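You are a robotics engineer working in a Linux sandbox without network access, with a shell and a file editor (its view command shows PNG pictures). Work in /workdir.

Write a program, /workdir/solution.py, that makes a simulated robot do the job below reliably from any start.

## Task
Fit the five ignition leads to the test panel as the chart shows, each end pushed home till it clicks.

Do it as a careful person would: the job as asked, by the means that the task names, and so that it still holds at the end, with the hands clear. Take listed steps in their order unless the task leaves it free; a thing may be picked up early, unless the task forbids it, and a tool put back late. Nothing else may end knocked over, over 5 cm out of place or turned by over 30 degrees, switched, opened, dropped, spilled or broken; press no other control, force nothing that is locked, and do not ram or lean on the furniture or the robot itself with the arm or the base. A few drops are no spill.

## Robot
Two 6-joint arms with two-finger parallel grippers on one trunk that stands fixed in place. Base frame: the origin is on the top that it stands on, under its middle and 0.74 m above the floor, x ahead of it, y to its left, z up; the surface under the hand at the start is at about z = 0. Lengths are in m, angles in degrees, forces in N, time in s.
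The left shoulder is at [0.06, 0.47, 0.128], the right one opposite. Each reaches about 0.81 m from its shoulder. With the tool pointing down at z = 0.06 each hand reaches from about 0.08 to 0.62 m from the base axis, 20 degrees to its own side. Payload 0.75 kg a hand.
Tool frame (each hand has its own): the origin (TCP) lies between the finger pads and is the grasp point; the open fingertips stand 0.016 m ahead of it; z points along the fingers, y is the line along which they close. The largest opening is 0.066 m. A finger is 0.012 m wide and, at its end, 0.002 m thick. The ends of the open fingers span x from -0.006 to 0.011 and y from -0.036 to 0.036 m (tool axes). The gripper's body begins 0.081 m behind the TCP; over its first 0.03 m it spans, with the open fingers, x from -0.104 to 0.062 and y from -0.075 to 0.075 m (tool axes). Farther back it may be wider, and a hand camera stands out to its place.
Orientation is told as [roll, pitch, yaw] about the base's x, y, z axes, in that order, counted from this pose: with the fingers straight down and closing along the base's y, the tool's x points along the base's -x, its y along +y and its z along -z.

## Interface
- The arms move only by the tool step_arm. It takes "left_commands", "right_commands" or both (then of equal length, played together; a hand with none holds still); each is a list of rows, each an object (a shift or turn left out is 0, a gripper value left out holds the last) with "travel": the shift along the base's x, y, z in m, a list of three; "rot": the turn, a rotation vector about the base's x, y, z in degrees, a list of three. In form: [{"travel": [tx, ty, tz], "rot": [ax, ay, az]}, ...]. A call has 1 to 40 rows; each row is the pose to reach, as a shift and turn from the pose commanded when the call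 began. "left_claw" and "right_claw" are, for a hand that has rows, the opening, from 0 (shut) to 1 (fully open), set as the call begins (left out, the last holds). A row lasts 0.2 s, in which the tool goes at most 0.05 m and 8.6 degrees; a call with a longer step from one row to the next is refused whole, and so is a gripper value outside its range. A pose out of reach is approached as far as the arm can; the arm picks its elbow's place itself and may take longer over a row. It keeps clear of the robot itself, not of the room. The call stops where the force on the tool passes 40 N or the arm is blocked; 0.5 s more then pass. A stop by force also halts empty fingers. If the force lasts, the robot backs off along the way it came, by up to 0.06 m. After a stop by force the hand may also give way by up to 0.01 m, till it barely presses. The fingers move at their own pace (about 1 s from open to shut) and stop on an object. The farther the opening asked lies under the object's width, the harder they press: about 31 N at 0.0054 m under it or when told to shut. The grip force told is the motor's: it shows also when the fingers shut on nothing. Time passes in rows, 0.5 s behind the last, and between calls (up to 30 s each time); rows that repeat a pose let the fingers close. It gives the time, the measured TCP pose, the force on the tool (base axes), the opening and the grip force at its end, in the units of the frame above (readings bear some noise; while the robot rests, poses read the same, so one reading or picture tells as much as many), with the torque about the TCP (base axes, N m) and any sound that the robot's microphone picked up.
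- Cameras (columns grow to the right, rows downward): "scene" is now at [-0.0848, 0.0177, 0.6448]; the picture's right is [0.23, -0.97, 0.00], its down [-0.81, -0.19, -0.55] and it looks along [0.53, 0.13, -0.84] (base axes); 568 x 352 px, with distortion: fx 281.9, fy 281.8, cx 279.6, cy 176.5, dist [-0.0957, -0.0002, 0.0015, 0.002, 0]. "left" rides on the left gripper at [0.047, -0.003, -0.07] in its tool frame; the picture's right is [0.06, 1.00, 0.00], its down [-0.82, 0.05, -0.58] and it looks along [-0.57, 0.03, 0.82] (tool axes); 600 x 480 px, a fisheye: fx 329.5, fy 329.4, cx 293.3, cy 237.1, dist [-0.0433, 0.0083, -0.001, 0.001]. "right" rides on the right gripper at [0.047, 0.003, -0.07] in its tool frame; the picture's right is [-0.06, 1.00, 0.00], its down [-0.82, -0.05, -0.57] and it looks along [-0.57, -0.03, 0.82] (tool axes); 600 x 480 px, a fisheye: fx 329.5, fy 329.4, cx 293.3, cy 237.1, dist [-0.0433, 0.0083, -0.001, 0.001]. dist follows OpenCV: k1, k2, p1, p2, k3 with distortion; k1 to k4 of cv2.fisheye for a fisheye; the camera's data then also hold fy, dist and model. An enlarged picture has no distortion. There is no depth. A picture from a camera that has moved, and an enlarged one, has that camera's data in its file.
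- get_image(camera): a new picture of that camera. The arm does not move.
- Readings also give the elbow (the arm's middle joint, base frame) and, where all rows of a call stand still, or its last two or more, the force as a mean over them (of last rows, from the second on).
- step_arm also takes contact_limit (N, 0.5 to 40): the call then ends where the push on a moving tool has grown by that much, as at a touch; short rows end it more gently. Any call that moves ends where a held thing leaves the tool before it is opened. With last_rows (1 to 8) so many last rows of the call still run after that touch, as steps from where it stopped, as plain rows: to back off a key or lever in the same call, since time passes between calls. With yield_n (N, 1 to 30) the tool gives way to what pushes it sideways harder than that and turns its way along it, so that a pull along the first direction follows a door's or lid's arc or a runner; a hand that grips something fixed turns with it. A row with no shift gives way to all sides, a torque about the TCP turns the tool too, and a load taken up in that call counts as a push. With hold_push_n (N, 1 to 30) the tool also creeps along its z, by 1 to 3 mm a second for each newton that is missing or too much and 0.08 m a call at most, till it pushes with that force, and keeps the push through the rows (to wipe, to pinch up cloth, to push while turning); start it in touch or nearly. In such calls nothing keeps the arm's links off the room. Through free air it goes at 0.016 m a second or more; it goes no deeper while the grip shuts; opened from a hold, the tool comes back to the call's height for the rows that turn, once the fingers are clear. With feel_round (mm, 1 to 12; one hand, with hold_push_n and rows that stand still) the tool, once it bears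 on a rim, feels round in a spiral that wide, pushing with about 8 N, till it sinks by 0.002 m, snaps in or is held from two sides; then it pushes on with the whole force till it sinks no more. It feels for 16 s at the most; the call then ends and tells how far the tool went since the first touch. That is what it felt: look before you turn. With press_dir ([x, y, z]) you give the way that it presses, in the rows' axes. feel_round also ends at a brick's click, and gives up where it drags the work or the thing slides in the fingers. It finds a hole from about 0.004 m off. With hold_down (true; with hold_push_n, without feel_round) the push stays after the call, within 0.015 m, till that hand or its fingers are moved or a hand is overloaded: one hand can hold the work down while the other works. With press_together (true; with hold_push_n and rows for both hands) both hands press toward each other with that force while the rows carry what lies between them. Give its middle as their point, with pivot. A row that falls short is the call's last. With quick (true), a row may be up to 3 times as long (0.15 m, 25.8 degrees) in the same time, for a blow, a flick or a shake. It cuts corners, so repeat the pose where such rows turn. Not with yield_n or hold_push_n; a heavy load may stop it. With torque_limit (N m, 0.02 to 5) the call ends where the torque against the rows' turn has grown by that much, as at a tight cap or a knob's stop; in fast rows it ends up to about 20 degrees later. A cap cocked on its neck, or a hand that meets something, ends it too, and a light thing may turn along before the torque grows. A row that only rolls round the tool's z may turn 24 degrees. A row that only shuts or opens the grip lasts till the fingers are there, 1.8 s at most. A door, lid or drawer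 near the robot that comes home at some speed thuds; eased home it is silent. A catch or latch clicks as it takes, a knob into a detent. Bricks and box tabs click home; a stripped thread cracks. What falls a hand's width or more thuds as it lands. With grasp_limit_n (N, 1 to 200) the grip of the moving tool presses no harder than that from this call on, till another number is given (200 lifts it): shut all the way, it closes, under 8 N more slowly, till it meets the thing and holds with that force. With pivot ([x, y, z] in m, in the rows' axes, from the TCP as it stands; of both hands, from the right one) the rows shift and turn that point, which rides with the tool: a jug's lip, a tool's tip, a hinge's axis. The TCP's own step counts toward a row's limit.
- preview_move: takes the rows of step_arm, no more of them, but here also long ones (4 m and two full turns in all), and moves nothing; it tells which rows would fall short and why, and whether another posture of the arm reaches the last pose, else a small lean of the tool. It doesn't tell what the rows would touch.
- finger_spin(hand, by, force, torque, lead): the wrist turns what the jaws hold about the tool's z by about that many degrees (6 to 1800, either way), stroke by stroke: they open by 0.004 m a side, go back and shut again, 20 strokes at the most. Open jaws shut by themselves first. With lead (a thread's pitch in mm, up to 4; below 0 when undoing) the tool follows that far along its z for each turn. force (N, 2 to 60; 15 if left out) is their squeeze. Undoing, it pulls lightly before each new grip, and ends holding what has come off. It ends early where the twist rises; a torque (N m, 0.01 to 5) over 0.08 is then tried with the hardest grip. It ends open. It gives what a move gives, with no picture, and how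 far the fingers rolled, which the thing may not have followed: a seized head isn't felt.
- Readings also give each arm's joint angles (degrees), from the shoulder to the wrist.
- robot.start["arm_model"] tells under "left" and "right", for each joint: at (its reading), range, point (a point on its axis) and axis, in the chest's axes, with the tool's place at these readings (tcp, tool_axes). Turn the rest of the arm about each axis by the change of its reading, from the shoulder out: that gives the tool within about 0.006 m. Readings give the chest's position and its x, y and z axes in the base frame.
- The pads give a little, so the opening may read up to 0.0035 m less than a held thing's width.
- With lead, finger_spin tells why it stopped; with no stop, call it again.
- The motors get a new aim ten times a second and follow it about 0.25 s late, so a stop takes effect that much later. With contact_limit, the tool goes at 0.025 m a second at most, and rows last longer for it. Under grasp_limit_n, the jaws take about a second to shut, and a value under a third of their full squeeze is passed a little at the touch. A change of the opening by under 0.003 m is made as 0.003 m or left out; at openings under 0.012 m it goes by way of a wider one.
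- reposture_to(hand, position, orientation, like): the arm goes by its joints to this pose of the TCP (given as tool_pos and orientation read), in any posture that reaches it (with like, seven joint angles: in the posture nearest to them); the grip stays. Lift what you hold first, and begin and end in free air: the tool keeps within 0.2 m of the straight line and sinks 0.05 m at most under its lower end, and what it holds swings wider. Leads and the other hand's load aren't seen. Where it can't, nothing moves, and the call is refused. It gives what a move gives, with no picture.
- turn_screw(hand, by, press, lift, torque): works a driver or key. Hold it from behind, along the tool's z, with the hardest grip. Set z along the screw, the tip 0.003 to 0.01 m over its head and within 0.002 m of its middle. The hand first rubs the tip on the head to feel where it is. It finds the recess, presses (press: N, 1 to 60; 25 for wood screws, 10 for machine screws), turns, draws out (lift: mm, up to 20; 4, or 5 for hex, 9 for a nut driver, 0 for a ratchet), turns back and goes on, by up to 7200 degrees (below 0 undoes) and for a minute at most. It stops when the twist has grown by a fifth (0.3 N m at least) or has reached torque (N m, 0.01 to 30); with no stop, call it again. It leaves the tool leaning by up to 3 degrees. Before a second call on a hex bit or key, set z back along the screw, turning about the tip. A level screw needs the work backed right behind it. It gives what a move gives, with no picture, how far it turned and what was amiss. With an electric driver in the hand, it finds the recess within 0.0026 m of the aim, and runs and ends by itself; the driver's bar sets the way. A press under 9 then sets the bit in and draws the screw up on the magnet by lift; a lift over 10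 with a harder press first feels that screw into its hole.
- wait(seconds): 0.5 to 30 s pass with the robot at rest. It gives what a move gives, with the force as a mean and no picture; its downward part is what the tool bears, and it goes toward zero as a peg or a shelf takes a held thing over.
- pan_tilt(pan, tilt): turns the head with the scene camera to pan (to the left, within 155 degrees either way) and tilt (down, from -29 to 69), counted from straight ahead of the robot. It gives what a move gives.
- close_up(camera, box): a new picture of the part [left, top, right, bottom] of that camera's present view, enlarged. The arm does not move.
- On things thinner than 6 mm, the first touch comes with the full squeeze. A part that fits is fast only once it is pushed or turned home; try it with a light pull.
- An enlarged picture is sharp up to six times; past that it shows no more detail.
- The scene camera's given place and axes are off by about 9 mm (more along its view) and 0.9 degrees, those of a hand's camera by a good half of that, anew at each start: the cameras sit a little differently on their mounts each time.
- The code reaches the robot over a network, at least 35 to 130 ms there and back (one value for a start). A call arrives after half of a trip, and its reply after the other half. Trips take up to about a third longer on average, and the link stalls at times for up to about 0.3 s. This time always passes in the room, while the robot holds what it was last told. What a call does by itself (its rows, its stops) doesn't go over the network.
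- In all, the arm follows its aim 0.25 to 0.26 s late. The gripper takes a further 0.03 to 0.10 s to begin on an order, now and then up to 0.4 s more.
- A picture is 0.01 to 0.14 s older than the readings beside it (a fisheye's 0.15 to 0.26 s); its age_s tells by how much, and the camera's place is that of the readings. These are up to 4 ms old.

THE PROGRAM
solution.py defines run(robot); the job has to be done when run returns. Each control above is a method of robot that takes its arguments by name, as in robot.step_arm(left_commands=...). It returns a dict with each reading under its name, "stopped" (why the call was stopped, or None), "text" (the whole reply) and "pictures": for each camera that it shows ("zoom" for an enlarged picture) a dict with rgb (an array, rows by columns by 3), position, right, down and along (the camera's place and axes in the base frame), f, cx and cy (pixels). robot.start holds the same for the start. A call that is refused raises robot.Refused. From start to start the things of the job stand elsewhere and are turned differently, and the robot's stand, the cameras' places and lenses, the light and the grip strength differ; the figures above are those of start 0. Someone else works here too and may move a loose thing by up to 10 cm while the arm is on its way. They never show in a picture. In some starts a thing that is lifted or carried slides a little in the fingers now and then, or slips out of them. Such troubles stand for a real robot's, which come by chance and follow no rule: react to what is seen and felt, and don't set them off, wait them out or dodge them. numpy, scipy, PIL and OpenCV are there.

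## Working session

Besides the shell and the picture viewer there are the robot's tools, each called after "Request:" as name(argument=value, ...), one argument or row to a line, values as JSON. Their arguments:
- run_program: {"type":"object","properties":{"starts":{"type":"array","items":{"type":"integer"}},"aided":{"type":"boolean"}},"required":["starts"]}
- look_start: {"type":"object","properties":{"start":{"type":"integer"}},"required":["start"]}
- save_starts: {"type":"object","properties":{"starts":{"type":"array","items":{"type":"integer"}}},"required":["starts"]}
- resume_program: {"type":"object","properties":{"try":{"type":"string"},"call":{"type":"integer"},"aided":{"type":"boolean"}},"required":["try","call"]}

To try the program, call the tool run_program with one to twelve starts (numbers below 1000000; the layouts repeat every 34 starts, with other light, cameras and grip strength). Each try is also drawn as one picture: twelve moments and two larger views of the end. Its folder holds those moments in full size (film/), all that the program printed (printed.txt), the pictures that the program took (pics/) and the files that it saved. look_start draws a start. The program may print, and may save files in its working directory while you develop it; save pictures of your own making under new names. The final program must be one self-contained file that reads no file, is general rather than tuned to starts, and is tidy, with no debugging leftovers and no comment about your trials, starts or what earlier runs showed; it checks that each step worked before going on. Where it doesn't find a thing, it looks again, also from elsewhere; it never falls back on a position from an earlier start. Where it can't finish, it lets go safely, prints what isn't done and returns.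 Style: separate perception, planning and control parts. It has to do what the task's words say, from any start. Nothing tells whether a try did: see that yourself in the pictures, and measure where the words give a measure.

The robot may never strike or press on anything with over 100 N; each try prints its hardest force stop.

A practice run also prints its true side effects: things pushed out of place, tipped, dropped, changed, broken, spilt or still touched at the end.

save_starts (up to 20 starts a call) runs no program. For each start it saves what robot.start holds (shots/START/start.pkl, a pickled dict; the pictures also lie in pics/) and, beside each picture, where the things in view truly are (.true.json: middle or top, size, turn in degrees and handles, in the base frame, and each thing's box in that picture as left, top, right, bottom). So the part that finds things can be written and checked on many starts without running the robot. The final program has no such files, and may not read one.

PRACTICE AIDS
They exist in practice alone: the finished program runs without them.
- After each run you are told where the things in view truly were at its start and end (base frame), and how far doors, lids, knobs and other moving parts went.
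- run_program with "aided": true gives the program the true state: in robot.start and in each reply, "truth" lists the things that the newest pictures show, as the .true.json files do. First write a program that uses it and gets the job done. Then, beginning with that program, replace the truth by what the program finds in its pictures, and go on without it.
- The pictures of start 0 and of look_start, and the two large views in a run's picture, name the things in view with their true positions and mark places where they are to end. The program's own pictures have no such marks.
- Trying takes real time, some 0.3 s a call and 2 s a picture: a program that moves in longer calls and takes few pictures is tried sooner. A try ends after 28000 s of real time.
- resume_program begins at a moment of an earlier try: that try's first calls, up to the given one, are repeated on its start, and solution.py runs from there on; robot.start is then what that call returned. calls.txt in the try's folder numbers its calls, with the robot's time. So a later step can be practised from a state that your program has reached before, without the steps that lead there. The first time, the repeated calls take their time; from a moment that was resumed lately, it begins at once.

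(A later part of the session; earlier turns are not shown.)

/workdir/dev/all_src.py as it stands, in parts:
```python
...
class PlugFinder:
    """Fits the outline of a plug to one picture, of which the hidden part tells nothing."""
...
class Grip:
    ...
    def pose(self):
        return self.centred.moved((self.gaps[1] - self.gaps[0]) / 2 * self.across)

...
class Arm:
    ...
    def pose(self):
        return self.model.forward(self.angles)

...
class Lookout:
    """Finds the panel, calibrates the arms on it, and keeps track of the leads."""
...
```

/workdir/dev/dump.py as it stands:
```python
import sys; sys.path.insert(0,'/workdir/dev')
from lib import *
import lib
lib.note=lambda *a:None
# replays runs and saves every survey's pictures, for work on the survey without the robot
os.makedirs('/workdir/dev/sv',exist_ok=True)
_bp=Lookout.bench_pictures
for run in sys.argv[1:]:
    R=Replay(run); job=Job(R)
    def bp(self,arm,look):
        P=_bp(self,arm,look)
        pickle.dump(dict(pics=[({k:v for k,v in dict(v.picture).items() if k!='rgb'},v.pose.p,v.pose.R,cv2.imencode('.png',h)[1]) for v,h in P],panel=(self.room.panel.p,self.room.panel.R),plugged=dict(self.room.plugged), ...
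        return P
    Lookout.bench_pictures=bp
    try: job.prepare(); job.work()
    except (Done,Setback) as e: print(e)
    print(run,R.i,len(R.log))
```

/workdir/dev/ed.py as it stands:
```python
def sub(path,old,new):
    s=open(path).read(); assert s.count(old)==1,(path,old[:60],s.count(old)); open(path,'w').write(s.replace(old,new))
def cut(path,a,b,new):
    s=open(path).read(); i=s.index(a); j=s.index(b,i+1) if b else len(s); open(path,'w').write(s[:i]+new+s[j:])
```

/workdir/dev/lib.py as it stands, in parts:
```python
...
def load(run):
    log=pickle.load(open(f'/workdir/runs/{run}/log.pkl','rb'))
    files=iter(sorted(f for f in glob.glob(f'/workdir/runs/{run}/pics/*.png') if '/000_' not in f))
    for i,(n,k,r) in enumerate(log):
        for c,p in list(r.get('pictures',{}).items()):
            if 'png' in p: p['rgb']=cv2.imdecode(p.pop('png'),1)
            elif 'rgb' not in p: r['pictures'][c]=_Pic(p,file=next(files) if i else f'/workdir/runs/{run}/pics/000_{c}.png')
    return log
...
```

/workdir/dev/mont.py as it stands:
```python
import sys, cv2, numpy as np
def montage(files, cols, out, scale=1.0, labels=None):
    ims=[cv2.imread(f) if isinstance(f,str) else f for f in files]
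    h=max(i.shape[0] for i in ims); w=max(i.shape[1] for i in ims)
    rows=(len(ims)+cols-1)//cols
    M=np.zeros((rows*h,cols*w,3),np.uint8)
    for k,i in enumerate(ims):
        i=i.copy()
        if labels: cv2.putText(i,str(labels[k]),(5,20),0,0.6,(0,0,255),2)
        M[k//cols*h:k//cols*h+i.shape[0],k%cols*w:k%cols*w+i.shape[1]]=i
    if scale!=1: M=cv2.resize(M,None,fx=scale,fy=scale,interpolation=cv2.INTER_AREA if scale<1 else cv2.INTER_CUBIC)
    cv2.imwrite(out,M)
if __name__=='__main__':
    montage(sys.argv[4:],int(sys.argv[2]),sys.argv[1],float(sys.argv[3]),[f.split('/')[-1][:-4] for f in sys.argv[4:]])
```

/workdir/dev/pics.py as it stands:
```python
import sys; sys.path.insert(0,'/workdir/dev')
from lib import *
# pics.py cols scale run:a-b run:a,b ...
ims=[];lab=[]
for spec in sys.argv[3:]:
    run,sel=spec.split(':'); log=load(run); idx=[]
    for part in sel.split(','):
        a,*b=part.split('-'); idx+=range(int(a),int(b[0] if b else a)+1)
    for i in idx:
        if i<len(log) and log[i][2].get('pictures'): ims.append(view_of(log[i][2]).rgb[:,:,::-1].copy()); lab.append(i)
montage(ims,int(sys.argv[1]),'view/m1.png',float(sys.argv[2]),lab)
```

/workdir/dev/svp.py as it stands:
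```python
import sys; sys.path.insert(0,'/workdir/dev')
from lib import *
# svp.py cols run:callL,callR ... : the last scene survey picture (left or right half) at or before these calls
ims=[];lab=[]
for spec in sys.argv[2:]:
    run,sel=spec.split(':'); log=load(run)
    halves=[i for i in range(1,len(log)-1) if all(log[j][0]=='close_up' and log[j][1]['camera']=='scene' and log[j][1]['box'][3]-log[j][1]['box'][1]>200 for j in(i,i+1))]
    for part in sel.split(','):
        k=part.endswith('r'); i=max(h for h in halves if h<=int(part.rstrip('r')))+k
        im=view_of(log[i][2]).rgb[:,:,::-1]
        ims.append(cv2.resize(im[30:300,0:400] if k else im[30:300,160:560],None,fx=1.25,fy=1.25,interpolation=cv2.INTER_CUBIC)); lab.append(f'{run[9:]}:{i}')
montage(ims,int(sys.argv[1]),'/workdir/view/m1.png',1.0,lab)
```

View /workdir/view/m1.png

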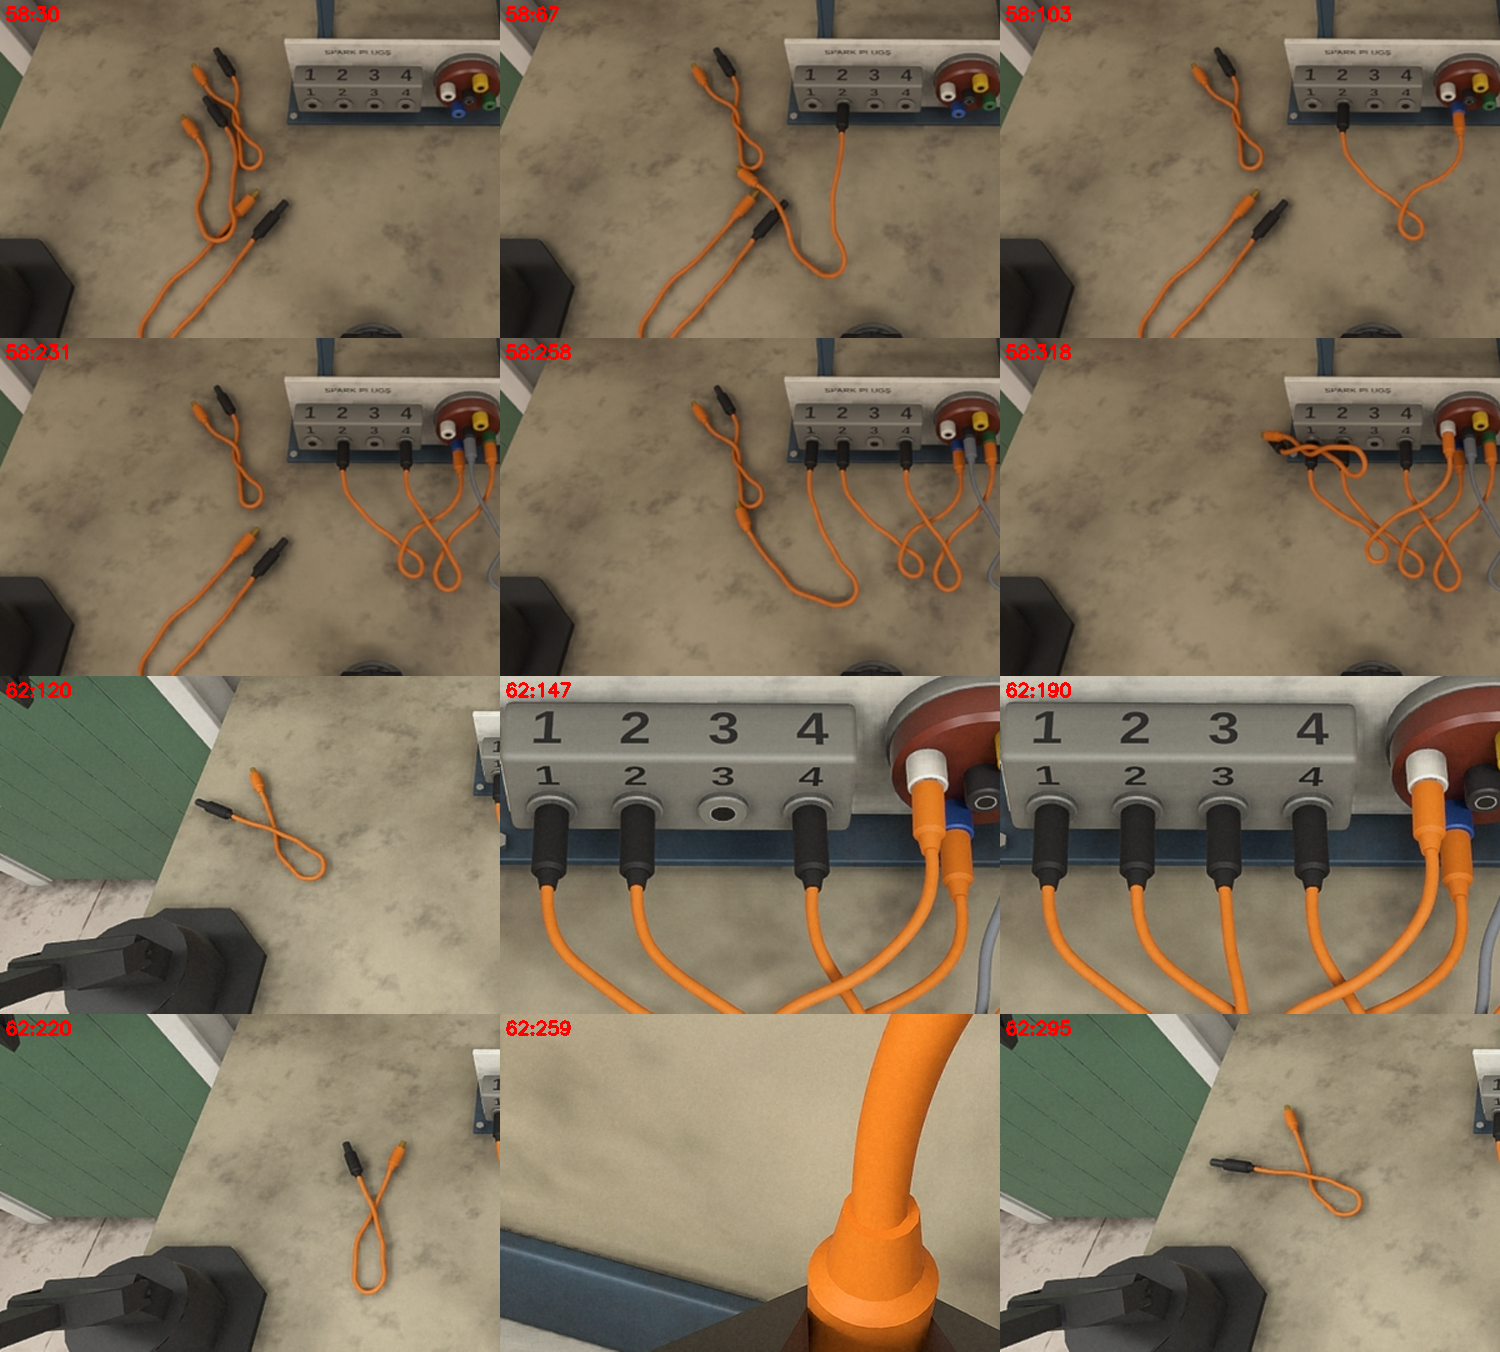

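```bash
cd /workdir; python - <<'EOF'
import sys; sys.path.insert(0,'dev')
from ed import *
sub('dev/lib.py',"""files=iter(sorted(f for f in glob.glob(f'/workdir/runs/{run}/pics/*.png') if '/000_' not in f))""","""files=iter(sorted((f for f in glob.glob(f'/workdir/runs/{run}/pics/*.png') if '/000_' not in f),key=lambda f:int(os.path.basename(f).split('_')[0])))""")
EOF
python dev/svp.py 3 031_start62:120r,147r,178r,210r,250r,285r 031_start63:63,91,122,191,332,355;  cp view/m1.png view/m2.png; python dev/pics.py 5 0.7 031_start58:261-268,275-290 031_start62:149-162; sed -n '/^\[259\]/,/^\[290\]/p' runs/031_start58/notes.txt | cut -c1-130
```

```text
[259] survey 0 3 plugs [3, 3] [28.5]
[259] left orange white [-52.7 315.5   7.5] 24  0.1
[261]     rating 0.75 0.95
[261]   lying [-1.6 -0.2  1.1] 1 [259.6 197.    8.6]
[261]   grip 26 0 0.031 [7. 5.] [10.9  5.  -0.2] 0.2
[263]   down [-0.3  0.   0.7] [-2.7  1.5 12.1]
[264]   shut 0.005
[269] SETBACK the fingers have not caught the plug alone
[271]     gap white 0.06 8 True
[273] survey 0 3 plugs [3, 1] [29.8]
[273] left orange white [-20.5 331.2   7.5] 29  0.5
[275]     rating 0.77 0.96
[275]   lying [-1.7 -1.4  1.1] -1 [292.9 209.3   8.6]
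[275]   grip 26 0 0.031 [7. 5.] [10.6  5.6 -0.2] 0.54
[277]   down [-1.   0.3  0.8] [-5.4  4.6 15.6]
[278]   shut 0.013
[281]     rating 0.51 0.7
[281]   held 0.0132 [-2.3  0.2  0.5] [-0.2  1.8 -0.4]
[284]     rating 0.5 0.73
[284]   held 0.0132 [ 0.3 -0.1 -0.4] [0.  0.1 0. ]
[284]   sighted ['white'] [-0.2  0.1  0. ]
[284]   fit white 15 0.09 0 0
[286]    set [-3.4 -0.3 -0.3] [0.3 0.1] [-3.1  9.5 -0.2] 
[287]    wiggle 4 [ 4.1 -0.7 -1.7] [-0.3 -0.3] [-4.7  5.5 -2.1] 
[288]    push 10 [ 8.1 -0.3 -0.8] [-0.6 -0.9] [-9.9  2.  -1.8] 
[289]    push 10 [ 9.  -0.8 -0.5] [-0.6 -0.7] [-13.9   9.4  -0.3] 
[291]    push 14 [ 9.8 -1.1 -0.3] [-0.6 -0.7] [-17.2   7.9  -0.8] 
[293]    push 18 [10.4 -0.2 -0.8] [-0.5 -0.2] [-19.4  -1.5   4.8] 
[295]    push 22 [10.9 -0.4 -0.7] [-0.6 -0.4] [-23.9  -1.2   1.4] 
[297]    push 24 [11.3 -0.5 -0.8] [-0.4 -0.5] [-0.2  3.4  2.8] 
[299]    push 24 [11.6 -0.4 -0.6] [-0.2 -0.1] [-2.3  5.2  1.2] 
[301]    push 26 [14.9 -0.5  0.3] [-0.8 -0.9] [-0.8  3.7  2.6] snap
[305]    off [ 1.1 -3.6 -3.8]
[309] survey 0 0 plugs [] []
[310]     gap 2 0.35 -1 False
[312] survey 0 0 plugs [] []
[316] survey 1 0 plugs [] []
[321] survey 2 1 plugs [] []
[326] survey 3 0 plugs [] []
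[326] SETBACK no plug for it is seen that can be gripped
[328]     gap 2 0.35 -1 False
[328]     gap 3 0.07 2 True
[328]     gap yellow 0.19 1 True
[330] survey 0 0 plugs [] []
[334] survey 1 0 plugs [] []
[339] survey 2 0 plugs [] []
[344] survey 3 0 plugs [] []
[344] SETBACK no plug for it is seen that can be gripped
[346]     gap 2 0.35 -1 False
[346]     gap 3 0.07 2 True
[346]     gap yellow 0.19 1 True
[348] survey 0 0 plugs [] []
[352] survey 1 0 plugs [] []
[357] survey 2 0 plugs [] []
[362] survey 3 0 plugs [] []
[362] SETBACK no plug for it is seen that can be gripped
[364]     gap 2 0.35 -1 False
[364]     gap 3 0.07 2 True
[364]     gap yellow 0.19 1 True
[366] survey 0 0 plugs [] []
[370] survey 1 0 plugs [] []
[375] survey 2 0 plugs [] []
[380] survey 3 0 plugs [] []
[380] SETBACK no plug for it is seen that can be gripped
[382]     gap 2 0.35 -1 False
[382]     gap 3 0.07 2 True
[382]     gap yellow 0.19 1 True
[384] survey 0 0 plugs [] []
[388] survey 1 0 plugs [] []
[393] survey 2 1 plugs [] []
[398] survey 3 0 plugs [] []
[398] left orange yellow [-6.2 24.3  7.5] 10 SHIFT 8.7
[400]     rating 0.21 0.39
[400]     rating 0.27 0.37
[402] SETBACK the plug is no longer where it was seen
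[405]     gap 2 0.35 -1 False
[405]     gap 3 0.07 2 True
[405]     gap yellow 0.19 1 True
[407] survey 0 0 plugs [] []
[411] survey 1 0 plugs [] []
[416] survey 2 1 plugs [] []
[421] survey 3 0 plugs [] []
[421] SETBACK no plug for it is seen that can be gripped
[423]     gap 2 0.35 -1 False
[423]     gap 3 0.07 2 True
[423]     gap yellow 0.19 1 True
[425] survey 0 0 plugs [] []
[429] survey 1 0 plugs [] []
[434] survey 2 0 plugs [] []
[439] survey 3 0 plugs [] []
[439] SETBACK no plug for it is seen that can be gripped
[441]     gap 2 0.35 -1 False
[441]     gap 3 0.07 2 True
[441]     gap yellow 0.19 1 True
[443] survey 0 0 plugs [] []
[447] survey 1 0 plugs [] []
[452] survey 2 1 plugs [] []
[457] survey 3 0 plugs [] []
[457] SETBACK no plug for it is seen that can be gripped
[459]     gap 2 0.35 -1 False
[459]     gap 3 0.07 2 True
[459]     gap yellow 0.19 1 True
[461] survey 0 0 plugs [] []
[465] survey 1 0 plugs [] []
[470] survey 2 0 plugs [] []
[475] survey 3 0 plugs [] []
[475] SETBACK no plug for it is seen that can be gripped
[477]     gap 2 0.35 -1 False
[477]     gap 3 0.07 2 True
[477]     gap yellow 0.19 1 True
[479] survey 0 0 plugs [] []
[483] survey 1 0 plugs [] []
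[488] survey 2 0 plugs [] []
[493] survey 3 0 plugs [] []
[493] SETBACK no plug for it is seen that can be gripped
[495]     gap 2 0.35 -1 False
[495]     gap 3 0.07 2 True
[495]     gap yellow 0.19 1 True
[497] survey 0 0 plugs [] []
[501] survey 1 0 plugs [] []
[506] survey 2 0 plugs [] []
[511] survey 3 0 plugs [] []
[511] SETBACK no plug for it is seen that can be gripped
[513]     gap 2 0.35 -1 False
[513]     gap 3 0.07 2 True
[513]     gap yellow 0.19 1 True
[515] survey 0 0 plugs [] []
[519] survey 1 0 plugs [] []
[524] survey 2 0 plugs [] []
[529] survey 3 0 plugs [] []
[529] SETBACK no plug for it is seen that can be gripped
[531]     gap 2 0.35 -1 False
[531]     gap 3 0.07 2 True
[531]     gap yellow 0.19 1 True
```

View /workdir/view/m2.png

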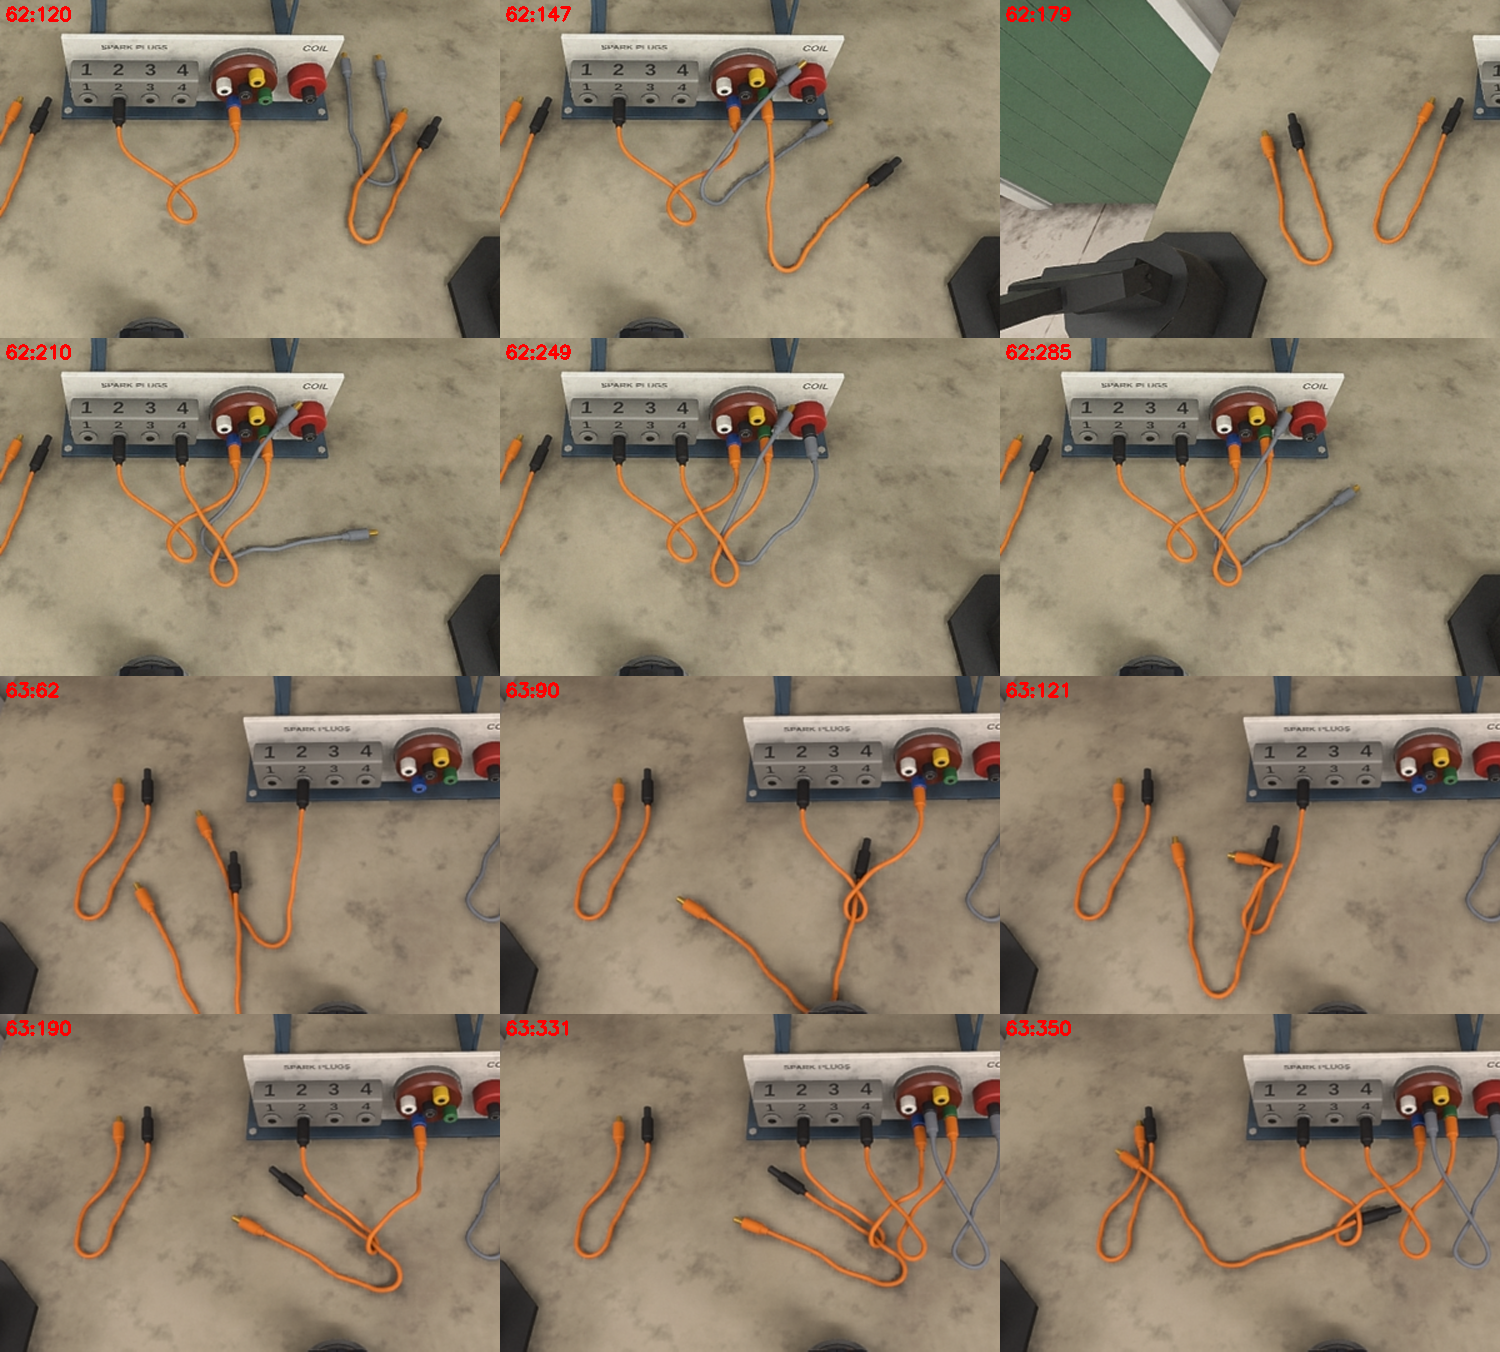

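View /workdir/view/m1.png

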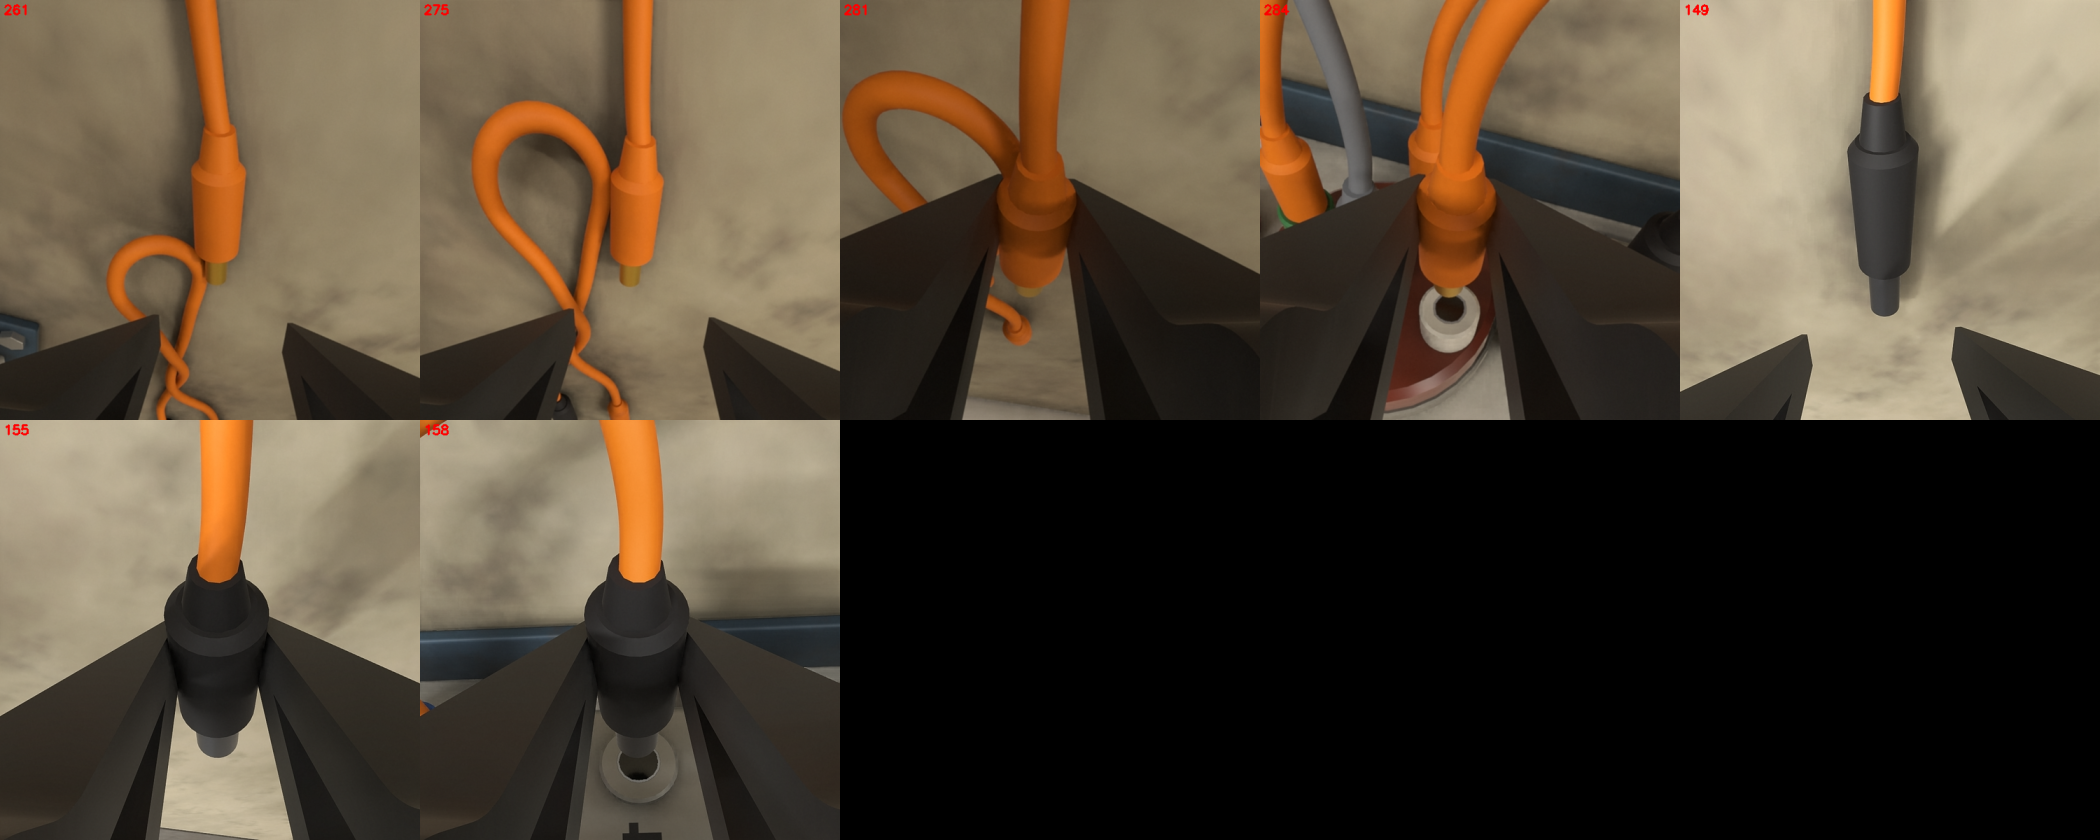

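```bash
cd /workdir; grep -E "survey|crossing|left boot" runs/031_start63/notes.txt | head -6; grep -B6 SETBACK runs/031_start60/notes.txt | cut -c1-120; python dev/pics.py 5 0.62 031_start63:30-34 031_start58:131-134,147-150 031_start88:286-289,298-301
```

```text
[31] survey 0 10 plugs [2, 2, 2, 2, 5] []
[34]   crossing [ 30.4 274.9] [-83.4 362. ] 0.3
[34] left boot 2 [ 30.4 274.9   8.5] -27  10.5
[63] survey 0 9 plugs [2, 2, 3, 2, 4] [29.1]
[91] survey 0 8 plugs [28, 2, 2, 4] []
[122] survey 0 9 plugs [2, 2, 3, 3, 4] [10.6]
[123]   lying [-0.4  0.1 -0.1] 0 [ 219.3 -245.3   12.5]
[123]   grip 26 0 0.047 [5. 7.] [ 8.  -8.8 -1.6] 0.91
[125]   down [-1.2 -0.1 -0.9] [-0.3  0.7  9.2]
[126]   shut 0.0152
[129]     rating 0.62 0.81
[129]   held 0.0152 [-6.8 -1.1 14.4] [ 0.1 19.8  0.3]
[131] SETBACK the right arm has no clear way
--
[173]   lying [-2.8  1.   2.9] -2 [ 353.4 -218.2   10.4]
[173]   grip 33 10 0.031 [5. 5.] [11.7 -2.5 -0.1] 2.07
[175]   down [-0.7 -0.6  1. ] [-8.4 -3.1 15.7]
[176]   shut 0.0134
[179]     rating 0.54 0.85
[179]   held 0.0132 [3.7 0.2 4.5] [ 0.  18.8  0.1]
[181] SETBACK the right arm has no clear way
```

View /workdir/view/m1.png

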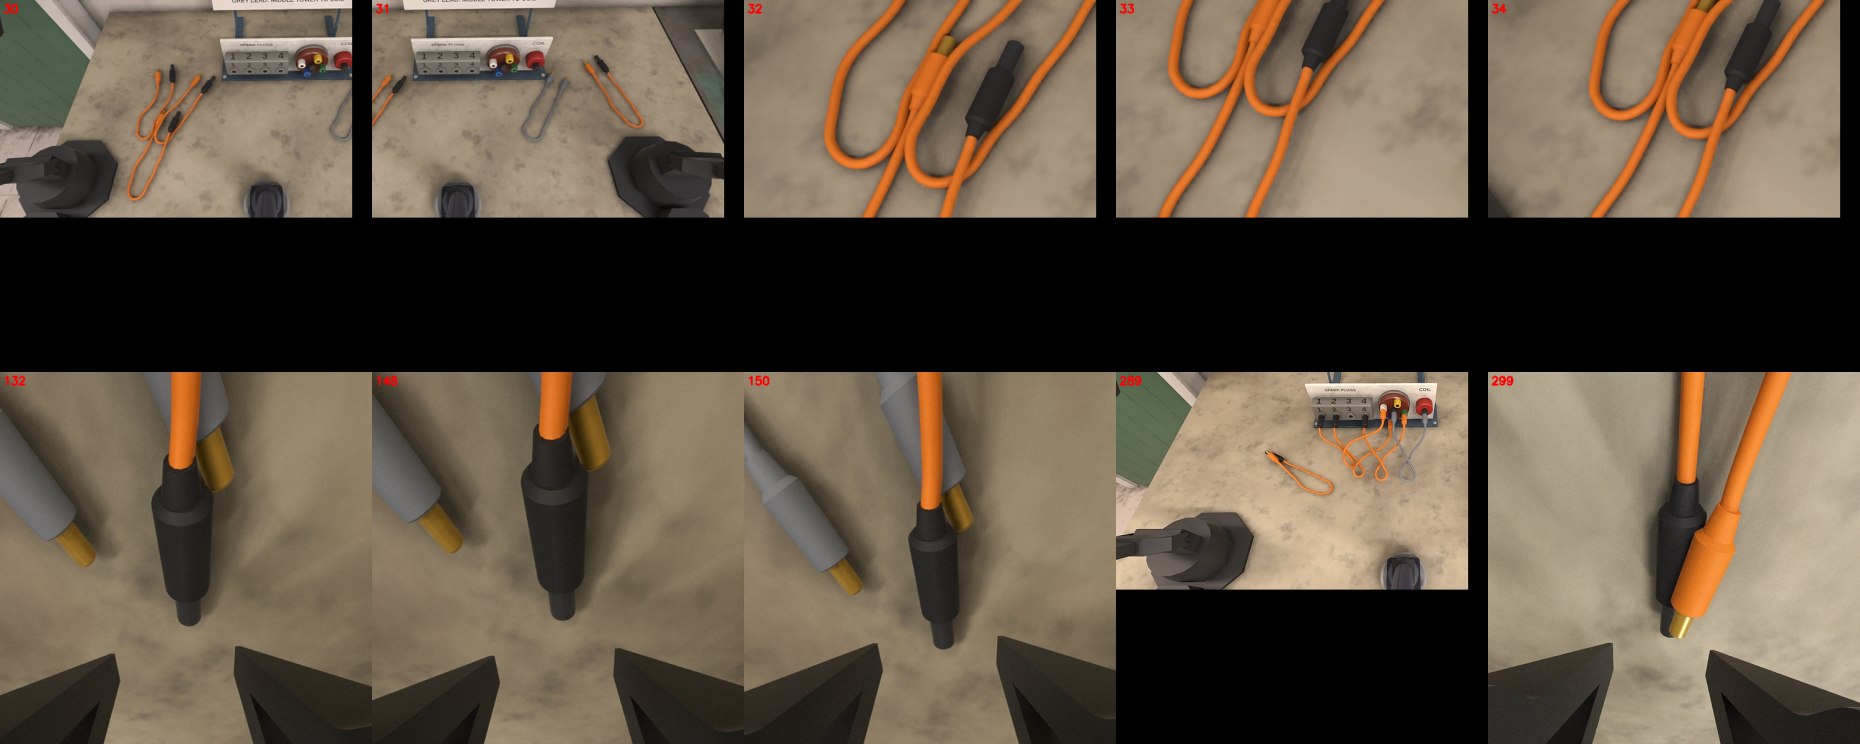

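```bash
cd /workdir; python - <<'EOF'
import sys; sys.path.insert(0,'dev')
from ed import *
sub('dev/dump.py','''    Lookout.bench_pictures=bp
''','''    Lookout.bench_pictures=bp
    H=[]
    def ly(self,guess,slack):
        p=_ly(self,guess,slack); v=self.view
        H.append(dict(call=R.i,pic={k:x for k,x in dict(v.picture).items() if k!='rgb'},pose=(v.pose.p,v.pose.R),hidden=cv2.imencode('.png',self.hidden)[1],guess=(guess.kind,guess.tip,guess.axis),slack=slack,plug=p and (p.kind,p.tip,p.axis)))
        pickle.dump(H,open(f'/workdir/dev/sv/hover_{run}.pkl','wb'))
        return p
    PlugFinder.lying=ly
''')
sub('dev/dump.py','_bp=Lookout.bench_pictures\n','_bp=Lookout.bench_pictures; _ly=PlugFinder.lying\n')
EOF
export OMP_NUM_THREADS=1 OPENBLAS_NUM_THREADS=1; time (ls runs | grep ^031_ | xargs -P2 -n1 python dev/dump.py 2>&1 | grep -v '^$')
```

```text
031_start117 363 364
031_start114 385 386
031_start47 335 336
Setback at socket 3: the plug cannot be gripped where it lies
031_start57 353 354
Setback at socket 4: the right arm has no clear way
Setback at socket coil: the right arm has no clear way
031_start60 371 372
Setback at socket 4: the plug is no longer where it was seen
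Setback at socket 4: the plug is no longer where it was seen
Setback at socket white: the fingers have not caught the plug alone
Setback at socket 3: no plug for it is seen that can be gripped
Setback at socket 3: no plug for it is seen that can be gripped
Setback at socket 3: no plug for it is seen that can be gripped
Setback at socket 3: no plug for it is seen that can be gripped
Setback at socket 3: the plug is no longer where it was seen
Setback at socket 3: no plug for it is seen that can be gripped
Setback at socket 3: no plug for it is seen that can be gripped
Setback at socket 3: no plug for it is seen that can be gripped
Setback at socket 3: no plug for it is seen that can be gripped
Setback at socket 3: no plug for it is seen that can be gripped
Setback at socket 3: no plug for it is seen that can be gripped
Setback at socket 3: no plug for it is seen that can be gripped
031_start58 531 532
031_start61 313 314
Sockets 2 and blue seem to hold two different leads.
Setback at socket coil: the fingers have not caught the plug alone
Letting go where the hand is: the left arm was stopped in row 4 (left hand): the force on the tool passed its limit at 49 N (the readings are from after the stop); the commanded pose is now the measured one
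Setback at socket 1: the plug is not seen between the fingers
031_start63 575 576
031_start65 366 367
031_start67 332 333
Setback at socket middle: no plug for it is seen that can be gripped
Setback at socket middle: no plug for it is seen that can be gripped
Setback at socket middle: no plug for it is seen that can be gripped
Setback at socket middle: no plug for it is seen that can be gripped
Setback at socket middle: no plug for it is seen that can be gripped
Setback at socket middle: no plug for it is seen that can be gripped
Setback at socket middle: no plug for it is seen that can be gripped
Setback at socket middle: no plug for it is seen that can be gripped
Setback at socket middle: no plug for it is seen that can be gripped
Setback at socket middle: no plug for it is seen that can be gripped
Setback at socket 3: the plug is no longer where it was seen
Setback at socket 3: the plug is no longer where it was seen
031_start62 1262 1263
Setback at socket 3: the plug is no longer where it was seen
Setback at socket 3: the plug is no longer where it was seen
031_start88 390 391
real	6m36.434s
user	12m25.768s
sys	0m8.661s
```

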